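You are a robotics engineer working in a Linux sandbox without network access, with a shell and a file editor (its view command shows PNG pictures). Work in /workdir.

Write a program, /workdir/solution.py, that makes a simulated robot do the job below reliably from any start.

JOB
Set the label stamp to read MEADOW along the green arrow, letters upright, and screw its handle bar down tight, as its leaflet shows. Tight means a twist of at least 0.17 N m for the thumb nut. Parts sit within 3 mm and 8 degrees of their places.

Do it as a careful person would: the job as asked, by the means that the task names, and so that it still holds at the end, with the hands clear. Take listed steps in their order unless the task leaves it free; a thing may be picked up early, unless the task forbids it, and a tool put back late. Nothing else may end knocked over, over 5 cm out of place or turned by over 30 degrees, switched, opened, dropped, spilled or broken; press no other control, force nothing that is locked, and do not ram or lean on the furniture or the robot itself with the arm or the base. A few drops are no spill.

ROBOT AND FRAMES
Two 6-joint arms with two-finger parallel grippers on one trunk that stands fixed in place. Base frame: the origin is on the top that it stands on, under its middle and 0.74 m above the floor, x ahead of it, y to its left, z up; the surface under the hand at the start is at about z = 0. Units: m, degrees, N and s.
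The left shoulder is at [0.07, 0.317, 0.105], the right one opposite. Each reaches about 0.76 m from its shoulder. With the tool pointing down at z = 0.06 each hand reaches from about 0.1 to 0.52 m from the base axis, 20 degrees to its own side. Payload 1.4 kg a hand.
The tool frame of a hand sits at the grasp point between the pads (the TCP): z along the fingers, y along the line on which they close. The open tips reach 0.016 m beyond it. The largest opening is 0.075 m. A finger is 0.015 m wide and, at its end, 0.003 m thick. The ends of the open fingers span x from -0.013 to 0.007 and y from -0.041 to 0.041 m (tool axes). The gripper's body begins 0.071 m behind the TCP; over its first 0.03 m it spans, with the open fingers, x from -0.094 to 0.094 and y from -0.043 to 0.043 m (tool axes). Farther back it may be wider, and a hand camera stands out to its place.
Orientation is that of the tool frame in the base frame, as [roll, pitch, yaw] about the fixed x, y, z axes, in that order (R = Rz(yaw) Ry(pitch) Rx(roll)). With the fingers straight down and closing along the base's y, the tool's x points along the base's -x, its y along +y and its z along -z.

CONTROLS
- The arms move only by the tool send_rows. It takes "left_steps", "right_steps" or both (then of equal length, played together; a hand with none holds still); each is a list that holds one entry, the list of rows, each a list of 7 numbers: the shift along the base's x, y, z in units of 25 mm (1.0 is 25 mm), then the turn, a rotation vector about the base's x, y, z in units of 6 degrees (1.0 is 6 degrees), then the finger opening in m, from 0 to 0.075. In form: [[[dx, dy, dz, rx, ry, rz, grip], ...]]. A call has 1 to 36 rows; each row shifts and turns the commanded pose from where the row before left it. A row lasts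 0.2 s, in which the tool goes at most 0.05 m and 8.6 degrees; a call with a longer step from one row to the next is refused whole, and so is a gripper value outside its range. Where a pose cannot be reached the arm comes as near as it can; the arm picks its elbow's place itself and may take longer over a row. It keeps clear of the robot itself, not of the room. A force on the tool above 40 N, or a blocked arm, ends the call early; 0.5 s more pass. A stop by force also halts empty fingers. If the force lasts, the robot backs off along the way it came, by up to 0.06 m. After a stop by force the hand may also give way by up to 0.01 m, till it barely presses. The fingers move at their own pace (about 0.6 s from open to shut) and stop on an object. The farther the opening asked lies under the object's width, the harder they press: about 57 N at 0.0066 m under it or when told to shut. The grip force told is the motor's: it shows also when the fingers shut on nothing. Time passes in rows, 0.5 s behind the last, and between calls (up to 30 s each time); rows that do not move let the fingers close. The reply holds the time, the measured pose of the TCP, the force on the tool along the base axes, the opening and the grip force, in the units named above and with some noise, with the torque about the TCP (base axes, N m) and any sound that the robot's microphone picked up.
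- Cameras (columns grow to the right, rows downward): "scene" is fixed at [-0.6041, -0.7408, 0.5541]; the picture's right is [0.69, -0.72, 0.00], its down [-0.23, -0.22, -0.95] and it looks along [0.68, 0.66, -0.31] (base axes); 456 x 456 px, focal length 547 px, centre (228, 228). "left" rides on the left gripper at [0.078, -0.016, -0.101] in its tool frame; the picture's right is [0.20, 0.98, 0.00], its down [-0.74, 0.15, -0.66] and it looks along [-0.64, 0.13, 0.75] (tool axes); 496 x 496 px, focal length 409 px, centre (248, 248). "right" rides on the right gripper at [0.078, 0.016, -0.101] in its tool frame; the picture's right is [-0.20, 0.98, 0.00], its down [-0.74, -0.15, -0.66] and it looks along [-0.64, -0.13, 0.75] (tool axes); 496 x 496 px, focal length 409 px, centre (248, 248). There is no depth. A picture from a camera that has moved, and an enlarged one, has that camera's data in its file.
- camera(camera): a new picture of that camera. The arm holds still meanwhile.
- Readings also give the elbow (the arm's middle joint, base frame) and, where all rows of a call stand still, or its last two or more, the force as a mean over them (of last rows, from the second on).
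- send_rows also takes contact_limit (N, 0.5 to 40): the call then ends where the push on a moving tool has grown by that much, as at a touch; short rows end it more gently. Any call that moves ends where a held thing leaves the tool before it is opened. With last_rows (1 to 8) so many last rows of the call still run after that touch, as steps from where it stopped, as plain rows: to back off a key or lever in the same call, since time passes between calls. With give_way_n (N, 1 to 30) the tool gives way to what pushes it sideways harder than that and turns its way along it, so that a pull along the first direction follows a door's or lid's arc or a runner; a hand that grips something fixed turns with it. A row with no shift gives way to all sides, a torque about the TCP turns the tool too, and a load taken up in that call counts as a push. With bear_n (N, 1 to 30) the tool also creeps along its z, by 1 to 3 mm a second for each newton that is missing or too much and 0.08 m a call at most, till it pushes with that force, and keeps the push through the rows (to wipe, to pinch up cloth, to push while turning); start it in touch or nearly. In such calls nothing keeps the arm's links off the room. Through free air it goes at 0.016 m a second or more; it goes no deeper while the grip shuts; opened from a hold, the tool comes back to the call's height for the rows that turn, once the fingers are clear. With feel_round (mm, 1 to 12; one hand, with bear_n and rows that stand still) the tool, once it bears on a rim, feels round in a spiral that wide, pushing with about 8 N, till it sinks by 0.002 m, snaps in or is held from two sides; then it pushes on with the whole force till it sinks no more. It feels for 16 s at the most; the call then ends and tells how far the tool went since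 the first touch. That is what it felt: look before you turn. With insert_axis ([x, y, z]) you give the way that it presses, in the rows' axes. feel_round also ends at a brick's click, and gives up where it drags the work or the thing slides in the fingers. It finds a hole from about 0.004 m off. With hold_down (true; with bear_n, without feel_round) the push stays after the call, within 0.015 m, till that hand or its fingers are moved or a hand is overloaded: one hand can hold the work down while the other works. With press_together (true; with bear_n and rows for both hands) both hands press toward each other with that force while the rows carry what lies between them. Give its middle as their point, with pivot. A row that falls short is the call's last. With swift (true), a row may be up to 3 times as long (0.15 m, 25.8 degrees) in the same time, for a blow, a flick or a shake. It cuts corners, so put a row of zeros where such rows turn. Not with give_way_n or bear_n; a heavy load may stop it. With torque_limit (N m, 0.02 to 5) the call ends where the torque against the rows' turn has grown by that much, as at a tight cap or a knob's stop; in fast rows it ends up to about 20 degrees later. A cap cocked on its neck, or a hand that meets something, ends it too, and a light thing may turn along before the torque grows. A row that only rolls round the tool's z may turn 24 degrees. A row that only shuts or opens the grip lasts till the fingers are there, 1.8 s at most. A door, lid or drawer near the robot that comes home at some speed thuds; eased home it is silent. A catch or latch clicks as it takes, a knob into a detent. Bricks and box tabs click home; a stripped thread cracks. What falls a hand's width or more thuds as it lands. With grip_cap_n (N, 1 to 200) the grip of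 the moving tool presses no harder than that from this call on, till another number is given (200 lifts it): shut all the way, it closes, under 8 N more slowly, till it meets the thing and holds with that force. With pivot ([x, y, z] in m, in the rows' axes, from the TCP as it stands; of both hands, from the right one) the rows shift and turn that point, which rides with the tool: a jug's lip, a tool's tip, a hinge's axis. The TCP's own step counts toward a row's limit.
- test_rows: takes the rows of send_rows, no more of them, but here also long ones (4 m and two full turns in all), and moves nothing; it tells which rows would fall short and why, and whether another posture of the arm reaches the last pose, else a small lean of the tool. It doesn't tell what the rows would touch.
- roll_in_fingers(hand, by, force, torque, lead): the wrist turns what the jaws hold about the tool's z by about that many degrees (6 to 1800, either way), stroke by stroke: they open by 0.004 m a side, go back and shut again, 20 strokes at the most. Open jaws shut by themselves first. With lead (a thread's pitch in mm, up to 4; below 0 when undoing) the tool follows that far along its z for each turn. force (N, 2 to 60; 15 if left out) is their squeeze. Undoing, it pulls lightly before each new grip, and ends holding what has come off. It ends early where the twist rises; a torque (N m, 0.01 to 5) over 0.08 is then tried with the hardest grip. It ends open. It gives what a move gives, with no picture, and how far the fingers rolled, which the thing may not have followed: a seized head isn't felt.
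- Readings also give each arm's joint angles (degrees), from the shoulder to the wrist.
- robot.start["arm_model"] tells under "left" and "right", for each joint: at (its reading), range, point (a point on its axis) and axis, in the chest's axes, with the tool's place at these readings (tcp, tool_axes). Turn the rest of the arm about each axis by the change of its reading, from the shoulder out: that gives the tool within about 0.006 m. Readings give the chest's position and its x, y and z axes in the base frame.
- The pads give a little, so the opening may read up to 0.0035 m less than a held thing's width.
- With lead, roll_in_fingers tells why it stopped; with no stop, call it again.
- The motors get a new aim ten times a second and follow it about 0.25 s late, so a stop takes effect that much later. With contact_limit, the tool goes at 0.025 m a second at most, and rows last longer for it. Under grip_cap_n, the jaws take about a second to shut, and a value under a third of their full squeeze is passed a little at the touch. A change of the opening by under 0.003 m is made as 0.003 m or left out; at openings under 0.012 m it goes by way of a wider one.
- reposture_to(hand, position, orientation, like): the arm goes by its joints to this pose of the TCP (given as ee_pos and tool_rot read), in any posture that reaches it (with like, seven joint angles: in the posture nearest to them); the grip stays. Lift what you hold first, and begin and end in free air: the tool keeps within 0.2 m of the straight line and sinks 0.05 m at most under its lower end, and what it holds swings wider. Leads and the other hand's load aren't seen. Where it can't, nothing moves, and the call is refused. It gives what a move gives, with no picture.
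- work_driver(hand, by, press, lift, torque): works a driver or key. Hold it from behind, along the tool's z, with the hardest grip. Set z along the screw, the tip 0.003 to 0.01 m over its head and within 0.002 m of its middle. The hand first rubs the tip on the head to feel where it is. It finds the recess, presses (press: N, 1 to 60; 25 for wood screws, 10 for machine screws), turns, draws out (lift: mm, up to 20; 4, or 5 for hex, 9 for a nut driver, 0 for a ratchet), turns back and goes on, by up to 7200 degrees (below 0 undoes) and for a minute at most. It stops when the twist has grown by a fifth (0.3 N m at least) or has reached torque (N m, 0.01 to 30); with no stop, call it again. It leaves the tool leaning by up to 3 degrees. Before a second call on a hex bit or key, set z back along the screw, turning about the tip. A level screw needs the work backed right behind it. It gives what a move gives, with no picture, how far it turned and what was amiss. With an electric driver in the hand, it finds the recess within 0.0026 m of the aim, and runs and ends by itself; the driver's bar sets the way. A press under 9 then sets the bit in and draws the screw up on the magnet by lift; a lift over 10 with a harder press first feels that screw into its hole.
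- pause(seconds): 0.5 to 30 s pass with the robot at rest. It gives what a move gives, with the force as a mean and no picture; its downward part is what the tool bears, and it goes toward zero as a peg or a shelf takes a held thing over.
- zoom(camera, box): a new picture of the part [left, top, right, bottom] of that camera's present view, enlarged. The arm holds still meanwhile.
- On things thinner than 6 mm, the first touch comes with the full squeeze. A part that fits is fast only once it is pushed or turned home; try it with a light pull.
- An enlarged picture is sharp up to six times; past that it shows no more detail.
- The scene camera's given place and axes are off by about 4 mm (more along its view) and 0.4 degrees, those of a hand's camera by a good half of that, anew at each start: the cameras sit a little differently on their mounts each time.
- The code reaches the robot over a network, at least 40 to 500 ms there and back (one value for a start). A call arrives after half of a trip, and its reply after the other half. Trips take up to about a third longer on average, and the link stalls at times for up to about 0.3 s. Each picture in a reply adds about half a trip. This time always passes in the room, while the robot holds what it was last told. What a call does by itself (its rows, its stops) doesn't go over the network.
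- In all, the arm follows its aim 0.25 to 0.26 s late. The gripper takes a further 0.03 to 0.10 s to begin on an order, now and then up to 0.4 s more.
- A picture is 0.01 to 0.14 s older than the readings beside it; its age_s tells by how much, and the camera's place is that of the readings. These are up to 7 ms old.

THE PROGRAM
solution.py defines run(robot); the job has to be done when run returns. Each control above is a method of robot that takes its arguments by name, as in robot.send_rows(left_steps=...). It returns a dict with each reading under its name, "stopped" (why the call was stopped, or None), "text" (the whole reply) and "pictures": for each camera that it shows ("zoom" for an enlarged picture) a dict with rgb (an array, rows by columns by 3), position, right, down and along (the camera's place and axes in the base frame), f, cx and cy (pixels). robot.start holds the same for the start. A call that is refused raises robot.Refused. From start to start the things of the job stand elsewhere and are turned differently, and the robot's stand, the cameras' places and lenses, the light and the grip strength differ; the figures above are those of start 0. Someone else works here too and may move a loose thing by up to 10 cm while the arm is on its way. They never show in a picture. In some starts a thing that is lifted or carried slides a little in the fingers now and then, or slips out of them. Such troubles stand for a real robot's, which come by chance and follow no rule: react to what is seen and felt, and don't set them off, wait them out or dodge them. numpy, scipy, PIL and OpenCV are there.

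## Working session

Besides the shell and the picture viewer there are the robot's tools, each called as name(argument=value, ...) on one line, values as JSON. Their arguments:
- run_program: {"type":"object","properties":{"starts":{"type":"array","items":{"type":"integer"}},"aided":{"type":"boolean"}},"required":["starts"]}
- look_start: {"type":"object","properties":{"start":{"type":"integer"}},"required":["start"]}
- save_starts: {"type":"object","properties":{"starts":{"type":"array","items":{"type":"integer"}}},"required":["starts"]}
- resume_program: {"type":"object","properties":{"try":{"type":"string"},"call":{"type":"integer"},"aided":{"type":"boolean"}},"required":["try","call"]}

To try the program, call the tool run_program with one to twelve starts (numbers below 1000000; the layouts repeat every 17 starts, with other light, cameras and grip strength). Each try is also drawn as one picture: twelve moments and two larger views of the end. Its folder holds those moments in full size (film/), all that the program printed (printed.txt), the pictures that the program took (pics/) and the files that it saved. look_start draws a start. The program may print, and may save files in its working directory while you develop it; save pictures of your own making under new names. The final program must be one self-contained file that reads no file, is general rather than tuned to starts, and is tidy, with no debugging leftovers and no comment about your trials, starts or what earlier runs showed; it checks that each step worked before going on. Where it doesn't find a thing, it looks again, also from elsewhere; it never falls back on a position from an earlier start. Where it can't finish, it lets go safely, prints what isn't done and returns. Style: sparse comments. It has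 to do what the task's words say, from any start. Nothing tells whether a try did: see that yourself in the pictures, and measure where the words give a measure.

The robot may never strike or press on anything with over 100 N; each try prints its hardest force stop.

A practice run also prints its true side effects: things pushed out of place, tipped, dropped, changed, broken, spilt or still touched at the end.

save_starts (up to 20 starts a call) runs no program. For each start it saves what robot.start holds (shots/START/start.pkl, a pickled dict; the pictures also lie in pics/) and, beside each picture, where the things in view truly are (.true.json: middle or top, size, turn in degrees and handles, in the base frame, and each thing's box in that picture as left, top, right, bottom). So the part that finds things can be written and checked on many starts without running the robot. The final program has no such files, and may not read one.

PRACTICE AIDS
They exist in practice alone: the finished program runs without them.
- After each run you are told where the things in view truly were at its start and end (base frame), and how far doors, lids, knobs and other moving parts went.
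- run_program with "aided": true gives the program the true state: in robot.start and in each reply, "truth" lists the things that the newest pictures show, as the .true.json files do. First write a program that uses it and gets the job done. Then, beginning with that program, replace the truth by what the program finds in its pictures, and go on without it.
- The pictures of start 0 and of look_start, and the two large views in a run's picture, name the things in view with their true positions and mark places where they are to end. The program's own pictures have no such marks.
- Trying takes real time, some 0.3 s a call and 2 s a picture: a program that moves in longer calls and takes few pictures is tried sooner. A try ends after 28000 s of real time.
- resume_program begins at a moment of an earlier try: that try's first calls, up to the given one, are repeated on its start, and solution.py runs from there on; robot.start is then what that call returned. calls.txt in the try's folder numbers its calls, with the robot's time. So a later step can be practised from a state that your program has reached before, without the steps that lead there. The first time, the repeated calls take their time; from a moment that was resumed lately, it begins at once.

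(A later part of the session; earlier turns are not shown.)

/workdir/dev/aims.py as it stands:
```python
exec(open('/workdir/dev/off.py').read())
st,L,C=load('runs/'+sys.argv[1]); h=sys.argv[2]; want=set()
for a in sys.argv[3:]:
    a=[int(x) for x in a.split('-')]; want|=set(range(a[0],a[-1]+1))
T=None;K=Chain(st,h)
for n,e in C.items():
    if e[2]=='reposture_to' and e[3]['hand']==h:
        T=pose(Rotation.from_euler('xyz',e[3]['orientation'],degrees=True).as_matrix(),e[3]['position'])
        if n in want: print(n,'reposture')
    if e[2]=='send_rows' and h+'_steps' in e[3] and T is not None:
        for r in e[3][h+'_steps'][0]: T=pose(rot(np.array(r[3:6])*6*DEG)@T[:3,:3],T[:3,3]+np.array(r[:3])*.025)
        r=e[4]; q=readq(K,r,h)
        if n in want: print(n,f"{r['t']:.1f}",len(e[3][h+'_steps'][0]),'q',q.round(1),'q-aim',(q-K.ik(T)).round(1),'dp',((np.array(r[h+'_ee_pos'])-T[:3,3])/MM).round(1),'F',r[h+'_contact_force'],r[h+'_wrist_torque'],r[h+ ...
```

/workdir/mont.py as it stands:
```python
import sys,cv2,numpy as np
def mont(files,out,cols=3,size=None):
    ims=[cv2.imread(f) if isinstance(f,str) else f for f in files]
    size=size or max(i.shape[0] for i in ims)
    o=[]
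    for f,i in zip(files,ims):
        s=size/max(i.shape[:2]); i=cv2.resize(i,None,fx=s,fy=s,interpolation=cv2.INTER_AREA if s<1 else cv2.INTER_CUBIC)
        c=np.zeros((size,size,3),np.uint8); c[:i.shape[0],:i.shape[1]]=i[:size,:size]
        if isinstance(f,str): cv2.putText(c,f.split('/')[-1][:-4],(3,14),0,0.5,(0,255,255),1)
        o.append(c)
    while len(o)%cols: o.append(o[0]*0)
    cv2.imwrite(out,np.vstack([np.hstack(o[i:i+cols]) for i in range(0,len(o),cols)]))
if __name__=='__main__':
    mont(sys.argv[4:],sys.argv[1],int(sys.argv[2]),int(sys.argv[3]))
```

```bash
cd /workdir; for s in 75 82 80; do echo == $s; grep "INJECT\|SETBACK\|ADOPT\|PLAN\|CRASH\|STOPPED" runs/024_start$s/trace.txt | awk -F'[][ ]' '$2>=70 || /INJECT/' | cut -c1-160 | head -34; done
```

```text
== 75
[0 0s] INJECT plan {'letter A': 0.4963154095992535, 'letter W': 0.9914137336534959, 'handle bar': 0.36535129842755776, 'thumb nut 1': 0.8426902265238378}
[79 173s] PLAN letter M left at [0.52 0.22 0.02] up [ 0. -0.  1.] head 49 lean 10 ('stop', array([0.23, 0.11]), array([0., 0., 1.])) 5.9s
[83 181s] SETBACK the letter M is not where it was
[95 200s] ADOPT letter M True [0.58 0.25 0.01] [-1.  0. -0.] -6
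[95 200s] SETBACK no grasp brings the letter M to its place
[98 208s] ADOPT letter M True [0.58 0.25 0.01] [-1.  0. -0.] 34
[98 208s] SETBACK no grasp brings the letter M to its place
[101 216s] ADOPT letter M True [0.58 0.25 0.01] [-1.  0. -0.] 26
[101 216s] SETBACK no grasp brings the letter M to its place
[104 223s] ADOPT letter M True [0.58 0.25 0.01] [-1.  0. -0.] 13
[104 223s] SETBACK no grasp brings the letter M to its place
[122 258s] ADOPT letter M True [0.58 0.25 0.01] [-1.  0. -0.] 50
[122 258s] SETBACK no grasp brings the letter M to its place
[125 266s] ADOPT letter M True [0.58 0.25 0.01] [-1.  0. -0.] 48
[125 266s] SETBACK no grasp brings the letter M to its place
[128 274s] ADOPT letter M True [0.58 0.25 0.01] [-1.  0. -0.] 44
[128 274s] SETBACK no grasp brings the letter M to its place
[131 282s] ADOPT letter M True [0.58 0.25 0.01] [-1.  0. -0.] 46
[131 282s] SETBACK no grasp brings the letter M to its place
[134 291s] ADOPT letter M True [0.58 0.25 0.01] [-1.  0. -0.] 45
[134 291s] SETBACK no grasp brings the letter M to its place
[137 299s] ADOPT letter M True [0.58 0.25 0.01] [-1.  0. -0.] 47
[137 299s] SETBACK no grasp brings the letter M to its place
[140 308s] ADOPT letter M True [0.58 0.25 0.01] [-1.  0. -0.] 40
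[140 308s] SETBACK no grasp brings the letter M to its place
== 82
[0 0s] INJECT plan {'letter E': 0.612286546306442, 'letter W': 0.9873070916475818, 'handle bar': 0.5156741313315125, 'thumb nut 1': 0.7677563775427588}
[96 174s] PLAN letter M right at [0.23 0.2  0.02] up [-0.  0.  1.] head 87 lean 20 goal 5.0s
[132 227s] PLAN letter E right at [ 0.34 -0.2   0.02] up [-0. -0.  1.] head -40 lean 0 goal 0.5s
[136 233s] SETBACK the letter E is not where it was
[144 241s] ADOPT letter E True [ 0.27 -0.18  0.01] [ 0. -1. -0.] 93
[146 241s] PLAN letter E right at [ 0.27 -0.18  0.01] up [ 0. -1. -0.] head 3 lean 50 ('stop', array([ 0.25, -0.24]), array([0., 0., 1.])) 7.0s
[166 281s] INJECT drop letter E [ 0.32 -0.27  0.18] in frame [ 0.03 -0.16  0.15]
[168 286s] SETBACK injected slip
[169 288s] SETBACK the letter E slipped out
[187 306s] ADOPT letter E True [ 0.25 -0.09  0.01] [0. 1. 0.] -77
[187 306s] SETBACK no grasp brings the letter E to its place
[190 314s] ADOPT letter E True [ 0.25 -0.09  0.01] [0. 1. 0.] -77
[191 314s] ADOPT letter O True [ 0.24 -0.12  0.02] [0. 0. 1.] 143
[192 314s] ADOPT letter W True [ 0.17 -0.14  0.01] [ 0.  -0.1  1. ] 41
[192 314s] SETBACK no grasp brings the letter E to its place
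[195 323s] ADOPT letter E True [ 0.25 -0.09  0.01] [0. 1. 0.] -77
[196 323s] ADOPT letter O True [ 0.24 -0.12  0.02] [0. 0. 1.] 143
[197 323s] ADOPT letter W True [ 0.17 -0.14  0.01] [ 0.  -0.1  1. ] 41
[197 323s] SETBACK no grasp brings the letter E to its place
[200 332s] ADOPT letter E True [ 0.25 -0.09  0.01] [0. 1. 0.] -77
[201 332s] ADOPT letter O True [ 0.24 -0.12  0.02] [0. 0. 1.] 143
[202 332s] ADOPT letter W True [ 0.17 -0.13  0.02] [-0. -0.  1.] 41
[202 332s] SETBACK no grasp brings the letter E to its place
[205 341s] ADOPT letter E True [ 0.25 -0.09  0.01] [0. 1. 0.] -77
[206 341s] ADOPT letter O True [ 0.24 -0.12  0.02] [0. 0. 1.] 143
[207 341s] ADOPT letter W True [ 0.17 -0.13  0.02] [ 0. -0.  1.] 41
[207 341s] SETBACK no grasp brings the letter E to its place
[210 350s] ADOPT letter E True [ 0.25 -0.09  0.01] [0. 1. 0.] -77
[211 350s] ADOPT letter O True [ 0.24 -0.12  0.02] [0. 0. 1.] 143
[212 350s] ADOPT letter W True [ 0.17 -0.14  0.01] [ 0.  -0.1  1. ] 41
[212 350s] SETBACK no grasp brings the letter E to its place
[215 359s] ADOPT letter E True [ 0.25 -0.09  0.01] [0. 1. 0.] -77
[216 359s] ADOPT letter O True [ 0.24 -0.12  0.02] [ 0.   -0.06  1.  ] 143
[217 359s] ADOPT letter W True [ 0.17 -0.13  0.02] [-0. -0.  1.] 41
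== 80
[0 0s] INJECT plan {'letter A': 0.762451262557792, 'letter O': 0.8841095893118527, 'handle bar': 0.3699709800119879, 'thumb nut 1': 0.8985054009320954}
[78 142s] PLAN letter M left at [0.17 0.21 0.02] up [0. 0. 1.] head 40 lean 0 ('stop', array([ 0.24, -0.06]), array([0., 0., 1.])) 3.6s
[104 188s] PLAN letter M right at [ 0.24 -0.06  0.02] up [0. 0. 1.] head -60 lean 0 goal 4.0s
[108 196s] SETBACK the letter M is not where it was
[111 198s] ADOPT letter M True [ 0.17 -0.04  0.02] [0. 0. 1.] 119
[113 198s] PLAN letter M right at [ 0.17 -0.04  0.02] up [0. 0. 1.] head 119 lean -10 goal 0.7s
[152 261s] PLAN letter E right at [ 0.27 -0.01  0.02] up [ 0. -0.  1.] head 41 lean 0 goal 0.8s
[194 320s] PLAN letter A right at [ 0.23 -0.12  0.02] up [0. 0. 1.] head 18 lean 0 goal 0.5s
[208 345s] INJECT drop letter A [ 0.33 -0.11  0.13] in frame [-0.02 -0.02  0.1 ]
[210 350s] SETBACK injected slip
[211 352s] SETBACK the letter A slipped out
[391 591s] SETBACK cannot find the letter A
[570 841s] SETBACK cannot find the letter A
[750 1104s] SETBACK cannot find the letter A
[930 1357s] SETBACK cannot find the letter A
[1109 1613s] SETBACK cannot find the letter A
[1287 1864s] SETBACK cannot find the letter A
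[1466 2110s] SETBACK cannot find the letter A
[1645 2362s] SETBACK cannot find the letter A
[1823 2609s] SETBACK cannot find the letter A
[2001 2856s] SETBACK cannot find the letter A
[2180 3102s] SETBACK cannot find the letter A
```

```bash
cd /workdir; for s in 68 72 77; do echo == $s; grep "INJECT\|SETBACK\|ADOPT\|CRASH\|STOPPED\|PLAN.*stop" runs/024_start$s/trace.txt | awk -F'[][ ]' '$2>=90 || /INJECT/' | cut -c1-150 | head -52; done
```

```text
== 68
[0 0s] INJECT plan {'letter M': 0.7987799503301865, 'letter D': 0.8928983232640545, 'handle bar': 0.16680704493596152, 'thumb nut 1': 0.81146588340812
[121 212s] INJECT drop letter M [0.34 0.21 0.13] in frame [-0.06 -0.01  0.1 ]
[123 216s] SETBACK injected slip
[124 218s] SETBACK the letter M slipped out
[129 222s] ADOPT letter M True [0.34 0.21 0.04] [-0. -0.  1.] -84
[244 371s] INJECT drop letter D [0.34 0.15 0.12] in frame [0.01 0.   0.1 ]
[246 375s] SETBACK injected slip
[247 377s] SETBACK the letter D slipped out
[252 381s] ADOPT letter D True [0.25 0.1  0.01] [ 1.  0. -0.] 32
[254 381s] PLAN letter D left at [0.25 0.1  0.01] up [ 1.  0. -0.] head -12 lean 10 ('stop', array([0.26, 0.17]), array([1., 0., 0.])) 7.5s
[279 429s] PLAN letter D right at [0.26 0.15 0.01] up [1. 0. 0.] head 90 lean 50 ('stop', array([0.22, 0.  ]), array([0., 0., 1.])) 10.4s
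[299 471s] SETBACK cannot see how the letter D is held
[383 571s] PLAN letter W left at [0.55 0.43 0.02] up [ 0. -0.  1.] head 54 lean 20 ('stop', array([0.27, 0.2 ]), array([0., 0., 1.])) 1.7s
[458 668s] ADOPT handle bar True [ 0.13 -0.08  0.03] [-0. -0.  1.] 62
[468 681s] INJECT drop handle bar [ 0.13 -0.08  0.11] in frame [ 0.23 -0.21  0.09]
[470 684s] SETBACK injected slip
[471 686s] SETBACK the handle bar slipped out
[475 690s] ADOPT handle bar True [ 0.13 -0.08  0.03] [-0. -0.  1.] 61
[516 746s] INJECT drop thumb nut 1 [0.34 0.24 0.18] in frame [-0.09  0.    0.15]
[518 750s] SETBACK injected slip
[519 752s] SETBACK the thumb nut 1 slipped out
[690 928s] ADOPT thumb nut 1 True [ 0.41 -0.03  0.01] [-0. -0.  1.] 1
[781 1065s] SETBACK the thumb nut 1 does not go in
[868 1194s] SETBACK the thumb nut 1 does not go in
[958 1333s] SETBACK the thumb nut 1 does not go in
[1036 1459s] SETBACK the thumb nut 1 does not go in
[1140 1611s] SETBACK the thumb nut 1 does not go in
[1223 1735s] SETBACK the thumb nut 1 does not go in
[1316 1867s] SETBACK the thumb nut 1 does not go in
[1411 2010s] SETBACK the thumb nut 1 does not go in
[1498 2132s] SETBACK the thumb nut 1 does not go in
[1581 2256s] SETBACK the thumb nut 1 does not go in
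[1670 2393s] SETBACK the thumb nut 1 does not go in
== 72
[0 0s] INJECT plan {'letter A': 0.6747438617364165, 'letter O': 0.9384696502310935, 'handle bar': 0.16978469554758405, 'thumb nut 1': 0.81456144846326
[90 151s] PLAN letter M left at [0.07 0.04 0.02] up [-0.  0.  1.] head 23 lean -30 ('stop', array([0.27, 0.27]), array([0., 0., 1.])) 3.0s
[212 313s] INJECT drop letter A [ 0.32 -0.08  0.13] in frame [-0.02 -0.03  0.1 ]
[214 317s] SETBACK injected slip
[215 319s] SETBACK the letter A slipped out
[232 336s] ADOPT letter A True [ 0.12 -0.09  0.01] [-0. -1. -0.] -80
[237 348s] PLAN letter A left at [ 0.12 -0.09  0.01] up [-0. -1. -0.] head 10 lean -40 ('stop', array([ 0.24, -0.04]), array([0., 0., 1.])) 9.4s
[299 442s] PLAN letter D left at [0.43 0.23 0.02] up [0. 0. 1.] head 43 lean 0 ('stop', array([0.21, 0.11]), array([0., 0., 1.])) 4.6s
[374 548s] INJECT drop letter O [ 0.35 -0.12  0.08] in frame [ 0.03 -0.    0.05]
[376 553s] SETBACK injected slip
[377 555s] SETBACK the letter O slipped out
[387 564s] ADOPT letter O True [ 0.35 -0.13  0.03] [ 0.   -0.01  1.  ] -90
[451 639s] INJECT drop handle bar [ 0.41 -0.31  0.1 ] in frame [0.21 0.07 0.07]
[453 643s] SETBACK injected slip
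[454 645s] SETBACK the handle bar slipped out
[458 649s] ADOPT handle bar True [ 0.41 -0.31  0.03] [ 0. -0.  1.] 68
[501 707s] INJECT drop thumb nut 1 [ 0.31 -0.16  0.12] in frame [ 0.07 -0.04  0.09]
[503 711s] SETBACK injected slip
[504 713s] SETBACK the thumb nut 1 slipped out
[513 721s] ADOPT thumb nut 1 False
[523 729s] ADOPT thumb nut 1 True [ 0.15 -0.17  0.01] [-0.  0. -1.] -10
[523 729s] SETBACK no grasp brings the thumb nut 1 to its place
[526 734s] ADOPT thumb nut 1 True [ 0.15 -0.17  0.01] [-0.  0. -1.] -8
[526 734s] SETBACK no grasp brings the thumb nut 1 to its place
[529 738s] ADOPT thumb nut 1 True [ 0.15 -0.17  0.01] [ 0. -0. -1.] -9
[529 738s] SETBACK no grasp brings the thumb nut 1 to its place
[532 742s] ADOPT thumb nut 1 True [ 0.15 -0.17  0.01] [-0.  0. -1.] -9
[532 742s] SETBACK no grasp brings the thumb nut 1 to its place
[535 747s] ADOPT thumb nut 1 True [ 0.15 -0.17  0.01] [-0.  0.  1.] -9
[545 756s] ADOPT thumb nut 1 True [ 0.15 -0.17  0.01] [-0. -0.  1.] 3
[545 756s] SETBACK the thumb nut 1 has moved
[555 766s] SETBACK the thumb nut 1 is not where it was
[558 768s] ADOPT thumb nut 1 True [ 0.15 -0.17  0.01] [-0. -0.  1.] -7
[569 777s] SETBACK the thumb nut 1 is not where it was
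[572 779s] ADOPT thumb nut 1 True [ 0.15 -0.16  0.01] [-0.  0.  1.] -7
[586 794s] STOPPED send_rows stopped in row 6 (right hand): the held thing left the tool; the commanded pose is now the measured one
[586 794s] SETBACK the right arm stopped in row 6 (right hand): the held thing left the tool; the commanded pose is now the measured one
[587 796s] SETBACK the thumb nut 1 slipped out
[592 800s] ADOPT thumb nut 1 True [ 0.16 -0.16  0.01] [-0.  0.  1.] -6
[631 847s] SETBACK the thumb nut 1 does not sit right
[844 1063s] SETBACK cannot find the thumb nut 1
[1057 1274s] SETBACK cannot find the thumb nut 1
== 77
[0 0s] INJECT plan {'letter E': 0.492018011074807, 'letter O': 0.872380184227907, 'handle bar': 0.1745884340683818, 'thumb nut 1': 0.817374858310263}
[195 393s] SETBACK cannot find the handle bar
[215 430s] ADOPT handle bar True [ 0.38 -0.48  0.03] [ 0. -0.  1.] -37
[296 558s] INJECT drop letter E [ 0.23 -0.03  0.14] in frame [-0.06 -0.12  0.11]
[298 562s] SETBACK injected slip
[299 564s] SETBACK the letter E slipped out
[309 574s] ADOPT letter E True [ 0.17 -0.04  0.02] [-0.  0. -1.] -159
[314 586s] PLAN letter E right at [ 0.17 -0.04  0.02] up [-0.  0. -1.] head 111 lean 50 ('stop', array([ 0.28, -0.22]), array([ 0., -1.,  0.])) 7.6s
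[321 602s] ADOPT letter E True [ 0.16 -0.03  0.02] [-0.  0. -1.] -163
[333 622s] SETBACK cannot see how the letter E is held
[346 643s] PLAN letter E right at [ 0.27 -0.21  0.02] up [-0.  0. -1.] head -32 lean 50 ('stop', array([ 0.28, -0.22]), array([ 0., -1.,  0.])) 5.1s
[363 670s] SETBACK cannot see how the letter E is held
[367 680s] STOPPED send_rows stopped in row 28 (right hand): the held thing left the tool; the commanded pose is now the measured one
[367 680s] SETBACK the right arm stopped in row 28 (right hand): the held thing left the tool; the commanded pose is now the measured one
[368 682s] SETBACK the letter E slipped out
[377 690s] ADOPT letter E True [ 0.25 -0.15  0.01] [-0. -1. -0.] 64
[379 690s] PLAN letter E right at [ 0.25 -0.15  0.01] up [-0. -1. -0.] head 154 lean -40 ('stop', array([0.23, 0.14]), array([0., 0., 1.])) 6.2s
[546 931s] PLAN letter O left at [0.32 0.3  0.02] up [ 0. -0.  1.] head 79 lean 0 ('stop', array([0.23, 0.05]), array([0., 0., 1.])) 4.2s
[561 956s] INJECT drop letter O [0.23 0.05 0.13] in frame [-0.14 -0.12  0.1 ]
[563 960s] SETBACK injected slip
[564 962s] SETBACK the letter O slipped out
[578 975s] ADOPT letter O True [ 0.1  -0.17  0.01] [0. 1. 0.] -49
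[583 989s] PLAN letter O right at [ 0.1  -0.17  0.01] up [0. 1. 0.] head 41 lean -10 ('stop', array([ 0.27, -0.19]), array([0., 1., 0.])) 7.9s
[605 1020s] PLAN letter O right at [ 0.27 -0.21  0.01] up [ 0.  1. -0.] head -90 lean -40 ('stop', array([ 0.27, -0.21]), array([0., 0., 1.])) 4.6s
[719 1177s] INJECT drop handle bar [ 0.37 -0.48  0.14] in frame [0.39 0.03 0.11]
[721 1181s] SETBACK injected slip
[722 1183s] SETBACK the handle bar slipped out
[770 1261s] ADOPT handle bar True [ 0.37 -0.48  0.03] [0. 0. 1.] -37
[816 1328s] INJECT drop thumb nut 1 [ 0.32 -0.19  0.19] in frame [ 0.1  -0.03  0.16]
[818 1332s] SETBACK injected slip
[819 1334s] SETBACK the thumb nut 1 slipped out
[824 1338s] ADOPT thumb nut 1 True [ 0.27 -0.14  0.01] [ 0. -0.  1.] -7
[832 1347s] ADOPT thumb nut 1 True [ 0.27 -0.14  0.01] [ 0. -0.  1.] 11
[832 1347s] SETBACK the thumb nut 1 has moved
[841 1356s] ADOPT thumb nut 1 True [ 0.27 -0.14  0.01] [-0.  0.  1.] -8
[841 1356s] SETBACK the thumb nut 1 has moved
[850 1366s] SETBACK the thumb nut 1 has moved
[871 1391s] STOPPED send_rows stopped in row 7 (right hand): the held thing left the tool; the commanded pose is now the measured one
[871 1391s] SETBACK the right arm stopped in row 7 (right hand): the held thing left the tool; the commanded pose is now the measured one
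[872 1393s] SETBACK the thumb nut 1 slipped out
[877 1397s] ADOPT thumb nut 1 True [ 0.29 -0.13  0.01] [0. 0. 1.] -8
[1032 1808s] STOPPED send_rows stopped in row 21 (right hand): the held thing left the tool; the commanded pose is now the measured one
[1032 1808s] SETBACK the right arm stopped in row 21 (right hand): the held thing left the tool; the commanded pose is now the measured one
[1047 1831s] STOPPED send_rows stopped in row 7 (right hand): the torque grew by the amount asked; the commanded pose is now the measured one
[1227 2228s] STOPPED send_rows stopped in row 26 (right hand): the torque grew by the amount asked; the commanded pose is now the measured one
```

```bash
cd /workdir; grep -h -A12 "is not where it was" runs/021_start5[79]/trace.txt runs/021_start62/trace.txt runs/020*/trace.txt runs/017*/trace.txt | grep "SETBACK\|ADOPT" | cut -c1-120; python3 dev/aims.py 024_start75 left 80-84; python3 dev/aims.py 024_start82 right 133-137; python3 mont.py /tmp/m.png 3 496 runs/024_start75/d0083*.jpg runs/024_start75/d0095*M.jpg runs/024_start75/d0140*M.jpg runs/024_start82/d0136*.jpg runs/024_start82/d0144*E.jpg runs/024_start82/d0187*E.jpg
```

```text
[597 1038s] SETBACK the thumb nut 2 is not where it was
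[600 1040s] ADOPT thumb nut 2 True [ 0.23 -0.17  0.01] [ 0. -0.  1.] 0
[362 529s] SETBACK the letter O is not where it was
[365 531s] ADOPT letter O True [0.17 0.04 0.01] [-1.  0. -0.] -47
[196 256s] SETBACK the letter D is not where it was
[203 262s] ADOPT letter D True [0.49 0.47 0.01] [-0. -1. -0.] 39
[135 271s] SETBACK the letter E is not where it was
[138 274s] ADOPT letter E True [0.59 0.2  0.01] [ 0.  1. -0.] 50
[114 197s] SETBACK the letter E is not where it was
[117 199s] ADOPT letter E True [ 0.43 -0.08  0.02] [-0.  0.  1.] -81
80 reposture
82 180.9 23 q [-10.1  49.5 -46.8 -11.8   9.5  55.6] q-aim [-0.1  0.3  0.2  0.2  0.1  0.1] dp [-1.8 -0.6 -3.8] F [2.9, -0.2, 0.4] [0.03, 0.04, 0.0] 0.0381 
133 reposture
135 232.7 12 q [ 13.6  12.5  11.  -26.4  -0.7 -51.5] q-aim [-0.   0.5 -0.1  0.3  0.2 -0.7] dp [-0.6  0.7 -2. ] F [-1.1, -0.1, -1.1] [0.01, -0.01, -0.07] 0.0403 
```

View /tmp/m.png

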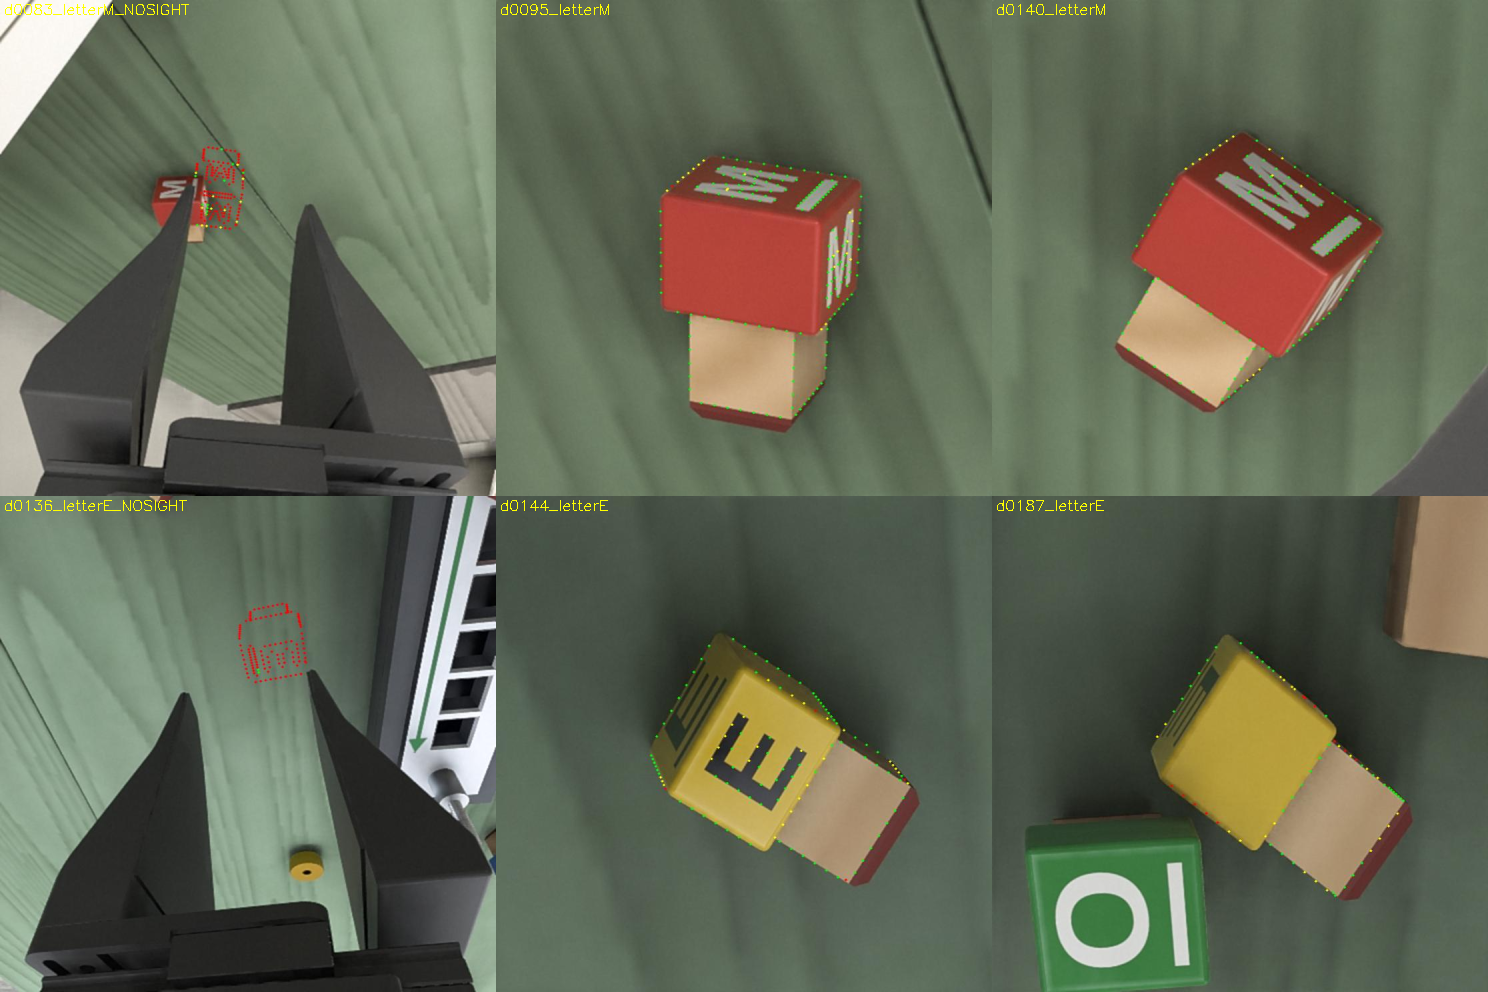

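```bash
cd /workdir && ls && wc -l src/*.py && cat build.sh && cat src/0_base.py src/1_vision.py
```

```text
__pycache__
a.txt
an1.py
b.txt
b_0.png
b_1.png
b_2.png
b_3.png
b_4.png
b_5.png
b_6.png
b_7.png
blk.pkl
build.sh
c_A.png
c_D.png
c_E.png
c_M.png
c_O.png
c_W.png
cal_A.pkl
cal_D.pkl
cal_E.pkl
cal_M.pkl
cal_O.pkl
cal_W.pkl
cal_bar.py
cal_block.py
cal_frame.py
cal_nut.py
dev
err2.pkl
f_0.png
f_1.png
f_10.png
f_11.png
f_12.png
f_2.png
f_3.png
f_4.png
f_5.png
f_6.png
f_7.png
f_8.png
f_9.png
m1.png
m2.png
mean_left.png
mean_right.png
mont.py
p.png
p2.png
pics
runs
shots
solution.py
src
start0
t1.py
t10.py
t11.py
t12.py
t13.py
t14.py
t15.py
t2.py
t20.py
t21.py
t22.py
t23.py
t24.py
t25.py
t3.py
t4.py
t5.py
t6.py
t7.py
t8.py
t9.py
tab.py
  154 src/0_base.py
  209 src/1_vision.py
  150 src/2_models.py
  324 src/3_arm.py
  104 src/4_plan.py
  174 src/5_world.py
  277 src/6_find.py
  387 src/7_job.py
 1779 total
#!/bin/bash
cd /workdir; if [ -z "$1" ]; then cat src/[0-9]_*.py > solution.py; else cat src/[0-9]_*.py dev/hooks.py dev/truth.py dev/$1.py > solution.py; fi; python3 -m py_compile solution.py && wc -l solution.py
"""Sets the label stamp to MEADOW, lays the handle bar on its studs and screws both thumb nuts tight."""
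import re
from collections import Counter

import cv2
import numpy as np
from scipy.spatial import ConvexHull
from scipy.spatial.transform import Rotation

MM = 0.001
DEG = np.pi / 180
EX, EY, EZ = np.eye(3)
DOWN = np.diag([-1.0, 1.0, -1.0])


class Setback(Exception):
    """A step did not work; the job looks again and retries."""


# ---------------------------------------------------------------- geometry

def rot(w):
    return cv2.Rodrigues(np.asarray(w, float))[0]


def unrot(R):
    return Rotation.from_matrix(R).as_rotvec()


def rx(deg):
    return rot(EX * deg * DEG)


def ry(deg):
    return rot(EY * deg * DEG)


def rz(deg):
    return rot(EZ * deg * DEG)


def pose(R=np.eye(3), p=(0, 0, 0)):
    T = np.eye(4)
    T[:3, :3], T[:3, 3] = R, p
    return T


def shift(x=0.0, y=0.0, z=0.0):
    return pose(p=(x, y, z))


def about(point, R):
    return pose(R, point - R @ point)


def inv(T):
    return pose(T[:3, :3].T, -T[:3, :3].T @ T[:3, 3])


def carry(T, P):
    return np.asarray(P) @ T[:3, :3].T + T[:3, 3]


def nudge(X, d):
    return X @ pose(rot(d[3:]), d[:3])


def gap(A, B):
    D = inv(A) @ B
    return np.r_[D[:3, 3], unrot(D[:3, :3])]


def apart(A, B):
    """Distance in m and angle in degrees between two poses."""
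    d = gap(A, B)
    return norm(d[:3]), norm(d[3:]) / DEG


def norm(v):
    return np.linalg.norm(v, axis=-1)


def bearing(v):
    return np.arctan2(v[1], v[0]) / DEG


def corners(x, y, z):
    return np.array([[a, b, c] for a in x for b in y for c in z], float)


def ring(r, z, x=0.0, n=16):
    a = np.arange(n) * 2 * np.pi / n
    return np.c_[x + r * np.cos(a), r * np.sin(a), np.full(n, float(z))]


def rect(x0, x1, y0, y1, z):
    return np.array([[x0, y0, z], [x1, y0, z], [x1, y1, z], [x0, y1, z]], float)


class Chain:
    """One arm's kinematics. Angles: base, shoulder, elbow, wrist pitch, wrist yaw, roll; 0 with the tool down."""
    USED = [0, 1, 3, 4, 5, 6]
    ZERO = np.array([0, 0, 90, 90, 90, 0.0])
    AXES = np.array([EZ, EY, EY, EY, EX, EZ])

    def __init__(self, start, hand):
        model, chest = start["arm_model"][hand], np.array(start["chest position"])
        at, span, point, axis = (np.array(model[k], float)[self.USED] for k in ("at", "range", "point", "axis"))
        T, points, axes = np.eye(4), [], []
        for a, p, d in zip(axis, point + chest, self.ZERO - at):
            points.append(carry(T, p))
            axes.append(T[:3, :3] @ a)
            T = T @ about(p, rot(a / norm(a) * d * DEG))
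        sign = np.sign((np.array(axes) * self.AXES).sum(1))
        self.low, self.high = np.sort((span - self.ZERO[:, None]) * sign[:, None], axis=1).T
        self.low[2] = max(self.low[2], -62)  # a straighter elbow no longer holds its aim
        self.points = np.array(points)
        self.points[:, 1] = self.points[0, 1]
        self.points[4:, 0], self.points[4:, 2] = points[5][0], points[4][2]
        self.tcp = carry(T, np.array(model["tcp"]) + chest)
        self.tcp[1] = self.points[0, 1]
        self.base = self.points[0] * [1, 1, 0]

    def fk(self, q):
        T = np.eye(4)
        for a, p, d in zip(self.AXES, self.points, q):
            T = T @ about(p, rot(a * d * DEG))
        return T @ pose(DOWN, self.tcp)

    def ik(self, T):
        """Takes one pose or an array of them; gives NaN out of reach."""
        R = T[..., :3, :3] @ DOWN
        x, y, z = np.moveaxis(T[..., :3, 3] - R @ (self.tcp - self.points[4]) - self.base, -1, 0)
        base = np.arctan2(y, x)
        c, s = np.cos(base)[..., None], np.sin(base)[..., None]
        out, across = c * R[..., 0, :] + s * R[..., 1, :], c * R[..., 1, :] - s * R[..., 0, :]
        pitch = np.arctan2(out[..., 2], R[..., 2, 2])
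        yaw, roll = -np.arcsin(np.clip(across[..., 2], -1, 1)), np.arctan2(across[..., 0], across[..., 1])
        shoulder, elbow, wrist, centre = (self.points[1:5] - self.base) @ [1j, 0, 1]
        d = z + 1j * np.hypot(x, y) - (centre - wrist) * np.exp(1j * pitch) - shoulder
        upper, fore = elbow - shoulder, wrist - elbow
        a, b, c = abs(upper), abs(fore), abs(d)
        with np.errstate(invalid="ignore"):
            q1 = np.angle(d / upper) - np.arccos((a * a + c * c - b * b) / (2 * a * c))
            q2 = np.arccos((c * c - a * a - b * b) / (2 * a * b)) - np.angle(fore / upper)
        return np.stack([base, q1, q2, pitch - q1 - q2, yaw, roll], -1) / DEG

    def margin(self, q):
        return np.nan_to_num(np.minimum(q - self.low, self.high - q).min(-1), nan=-90)

    def ease(self, q):
        """The margin, allowing for the wrist meeting its stop early when the arm is stretched."""
        return np.fmin(self.margin(q), self.high[3] - np.maximum(-25 - q[..., 2], 0) ** 2 / 75 - q[..., 3])


# ---------------------------------------------------------------- fitting shapes to pictures

ANY, BRIGHT, GREEN = np.zeros(3), np.ones(3) / 3 ** 0.5, np.array([-0.85, 0.1, -0.5])


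class Solid:
    """A convex body, from points in mm."""

    def __init__(self, *points):
        self.points = np.vstack(points) * MM
        self.planes = np.unique(ConvexHull(self.points).equations.round(7), axis=0)

    def outside(self, point):
        return (self.planes @ np.r_[point, 1]).max() > 0

    def hides(self, eye, P, grow):
        n, d = self.planes[:, :3], self.planes[:, 3] - grow
        b = (P - eye) @ n.T
        b[np.abs(b) < 1e-12] = 1e-12
        t = -(n @ eye + d) / b
        enter, leave = np.where(b < 0, t, -np.inf).max(1), np.where(b > 0, t, np.inf).min(1)
        return (enter < leave) & (enter < 1) & (leave > 0)


class Shape:
    """Edges, in mm. A row holds point, tangent, the colour of the left side, weight, face normal and rounding."""

    def __init__(self, *solids):
        self.rows, self.solids, self.riders = np.zeros((0, 14)), list(solids), {}

    def add(self, P, t, colour=ANY, weight=1.0, facing=(0, 0, 0), radius=0.0):
        for r in (radius, -radius) if radius else (0,):
            rest = np.tile(np.r_[colour, weight, facing, r * MM], (len(P), 1))
            self.rows = np.vstack([self.rows, np.c_[P * MM, np.broadcast_to(t, P.shape), rest]])

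    def line(self, a, b, step, trim=0.8, **look):
        a, b = np.array(a, float), np.array(b, float)
        size = norm(b - a)
        trim = min(trim, size / 3)
        n = max(1, round((size - 2 * trim) / step))
        t = (b - a) / size
        self.add(a + np.outer(trim + (np.arange(n) + 0.5) / n * (size - 2 * trim), t), t, **look)

    def loop(self, points, step, **look):
        for a, b in zip(points, np.roll(points, -1, 0)):
            self.line(a, b, step, **look)

    def circle(self, r, z, x=0.0, n=32, **look):
        P = ring(r, z, x, n)
        self.add(P, np.cross(EZ, P - [x, 0, z]) / r, **look)

    def box(self, x, y, low, high, r, step, **look):
        """A box with rounded edges, of which only the outline shows reliably."""
        core = corners((r - x, x - r), (r - y, y - r), (low + r, high - r))
        out = np.sign(core - core.mean(0))
        for i, j in ((i, i + bit) for i in range(8) for bit in (1, 2, 4) if not i & bit):
            self.line(core[i], core[j], step, radius=r, facing=(out[i] + out[j]) / 8 ** 0.5, **look)
        self.solids.append(Solid(*[core + r * out * np.maximum(e, 0.4) for e in np.eye(3)]))

    def outline(self, eye):
        """The rows moved out to where their rounding is grazed; those that face away get no weight."""
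        rows = self.rows.copy()
        t, facing, r, sight = rows[:, 3:6], rows[:, 10:13], rows[:, 13:14], eye - rows[:, :3]
        sight /= norm(sight)[:, None]
        side = np.cross(t, sight)
        steep = norm(side)
        side /= steep[:, None] + 1e-9
        k = np.clip(r / (norm(eye - rows[:, :3]) * steep + 1e-9)[:, None], -1, 1)
        out = side * np.sqrt(1 - k * k) + k * np.cross(side, t)
        rows[:, :3] += r * out
        shown = np.where(r[:, 0], (np.sign(r) * out * facing).sum(1) > 0.62, (sight * facing).sum(1) > 0.25)
        rows[:, 9] *= (shown | ~facing.any(1)) & (steep > 0.2)
        return rows

    def visible(self, X, blockers=()):
        """The rows seen with the shape at X in the camera; blockers are (solid, its pose in the camera, margin)."""
        eye = inv(X)[:3, 3]
        rows = self.outline(eye)
        rows = rows[rows[:, 9] > 0]
        for solid in self.solids:
            rows = rows[~solid.hides(eye, rows[:, :3], -0.25 * MM)]
        riders = [(solid, X @ place, 0.7 * MM) for shape, place in self.riders.items() for solid in shape.solids]
        for solid, Y, margin in (*riders, *blockers):
            Z = inv(Y)
            rows = rows[~solid.hides(Z[:3, 3], carry(Z @ X, rows[:, :3]), margin)]
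        return rows


class View:
    def __init__(self, picture):
        self.rgb = np.asarray(picture["rgb"])
        self.f, self.c = picture["f"], np.array([picture["cx"], picture["cy"]]) - 0.5
        self.size = np.array(self.rgb.shape[1::-1])
        u, _, v = np.linalg.svd(np.array([picture["right"], picture["down"], picture["along"]], float).T)
        self.told = pose(u @ v, picture["position"])
        self.img = cv2.GaussianBlur(self.rgb.astype(np.float32), (0, 0), 0.7)
        self.gain = np.clip(110 / np.median(self.img.max(2)), 0.8, 2.0)
        self.blockers = []

    def project(self, P):
        return self.c + self.f * P[..., :2] / np.maximum(P[..., 2:], 1e-4)

    def ray(self, uv):
        d = np.r_[(uv - self.c) / self.f, 1]
        return d / norm(d)

    def inside(self, uv, border=0):
        return ((uv > border) & (uv < self.size - 1 - border)).all(-1)

    def sample(self, uv, img=None):
        img = self.img if img is None else img
        return cv2.remap(img, np.float32(uv), None, cv2.INTER_LINEAR, borderMode=cv2.BORDER_REPLICATE)

    def edges(self, shape, X):
        rows = shape.visible(X, self.blockers)
        P = carry(X, rows[:, :3])
        uv = self.project(P)
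        t = self.project(P + rows[:, 3:6] @ X[:3, :3].T * 1e-4) - uv
        t /= norm(t)[:, None] + 1e-12
        ok = self.inside(uv, 3) & (P[:, 2] > 0.02)
        return rows[ok], uv[ok], np.c_[t[ok, 1], -t[ok, 0]]

    def measure(self, rows, uv, n, reach):
        """How far along its normal each edge lies in the picture, and how clear it is."""
        line = uv[:, None] + np.arange(-reach - 2, reach + 3)[:, None] * n[:, None]
        t = 1.3 * (n[:, ::-1] * [1, -1])[:, None]
        profile = (self.sample(line) + self.sample(line + t) + self.sample(line - t)) / 3 * self.gain
        ahead, behind = profile[:, 2:], profile[:, :-2]
        g = (ahead - behind) / np.sqrt((ahead + behind).mean(2, keepdims=True) / 200 + 0.15)
        colour, tint = rows[:, None, 6:9], g - g.mean(2, keepdims=True)
        g = np.where(colour.any(2), (g * colour).sum(2), np.sqrt((g ** 2).sum(2) + 2 * (tint ** 2).sum(2)))
        s = np.arange(-reach, reach + 1)
        a, b, c = g[:, :-2], g[:, 1:-1], g[:, 2:]
        merit = ((b >= a) & (b > c) & (b > 8)) * np.sqrt(np.abs(b)) * np.exp(-0.5 * (s / (0.7 * reach)) ** 2)
        i, k = np.arange(len(g)), merit.argmax(1)
        a, b, c, found = a[i, k], b[i, k], c[i, k], merit[i, k] > 0
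        return found * (s[k] + 0.5 * (c - a) / np.maximum(2 * b - a - c, 1e-3)), found * np.clip(b / 30, 0, 1)


class Fit:
    """The pose X in the camera at which a shape best matches the edges, given a prior pose and its covariance."""

    def __init__(self, views, shape, X, prior, spread, reaches=(6, 4, 3, 2, 2)):
        self.views, self.X, self.share, self.count, hold = views, X, 0.0, 0, np.linalg.inv(spread)
        for reach in reaches:
            found = []
            for view in views:
                rows, uv, n = view.edges(shape, self.X)
                if len(rows):
                    offset, clear = view.measure(rows, uv, n, reach)
                    found.append((view, rows, uv + offset[:, None] * n, n, clear))
            self.count = sum(f[1][:, 9].sum() for f in found)
            if self.count < 12:
                self.share = 0.0
                return
            for scale in (0.5, 0.35, 0.25):
                self.weigh(found, scale * reach + 0.2)
                self.X = nudge(self.X, np.linalg.solve(self.info + hold, self.pull - hold @ gap(prior, self.X)))
        self.weigh(found, 0.7)

    def weigh(self, found, scale):
        self.info, self.pull, votes = np.zeros((6, 6)), np.zeros(6), []
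        for view, rows, target, n, clear in found:
            P = carry(self.X, rows[:, :3])
            e = ((target - view.project(P)) * n).sum(1)
            zoom = view.f / P[:, 2]
            d = np.c_[n, -(n * P[:, :2]).sum(1) / P[:, 2]] * zoom[:, None] @ self.X[:3, :3]
            J = np.c_[d, np.cross(rows[:, :3], d)]
            noise = np.hypot(0.3, 0.15 * MM * zoom)
            # Neighbouring edges err alike, so all of them count as only a few.
            w = clear * rows[:, 9] / (1 + (e / (scale + noise - 0.3)) ** 2) ** 2 / noise ** 2 * 16 / max(self.count, 60)
            self.info += (J.T * w) @ J
            self.pull += J.T @ (w * e)
            votes.append([(clear > 0.3) & (np.abs(e) < 0.6 + 1.5 * noise), rows[:, 9], rows[:, 6:9].any(1)])
        met, weight, printed = np.hstack(votes)
        self.share = met @ weight / self.count
        if printed.sum() > 34:
            self.share = min(self.share, 0.1 + np.average(met, weights=weight * printed))

    def spin(self, angle):
        A = np.kron(np.eye(2), rz(angle))
        self.X, self.info, self.pull = self.X @ pose(rz(angle)), A.T @ self.info @ A, A.T @ self.pull


def slide(view, shape, poses, reach):
    """Swings each pose across the picture to where its edges match best. Gives (score, pose), the best first."""
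    reach = int(min(reach, 150))
    step = max(1, round(reach / 14))
    blur = cv2.GaussianBlur(view.img, (0, 0), 0.8 * step)
    gx, gy = (cv2.Sobel(blur, -1, *order) * view.gain * max(step, 1.5) / 4 for order in ((1, 0), (0, 1)))
    s = np.arange(-(reach // step), reach // step + 1) * step
    grid = np.stack(np.meshgrid(s, s), -1).reshape(-1, 2)
    results = []
    for X in poses:
        rows, uv, n = view.edges(shape, X)
        if len(rows) < 12:
            continue
        pick = np.linspace(0, len(rows) - 1, min(len(rows), 160)).astype(int)
        rows, uv, n = rows[pick], uv[pick], np.float32(n[pick])
        at = uv[:, None] + grid
        g = view.sample(at, gx) * n[:, :1, None] + view.sample(at, gy) * n[:, 1:, None]
        colour = rows[:, None, 6:9]
        g = np.where(colour.any(2), (g * colour).sum(2), norm(g)) * view.inside(at)
        score = rows[:, 9] @ np.tanh(g / 45) / (rows[:, 9].sum() + 4)
        swing = np.cross(view.ray(uv.mean(0)), view.ray(uv.mean(0) + grid[score.argmax()]))
        results.append((score.max(), pose(rot(swing)) @ X))
    return sorted(results, key=lambda r: -r[0])
```

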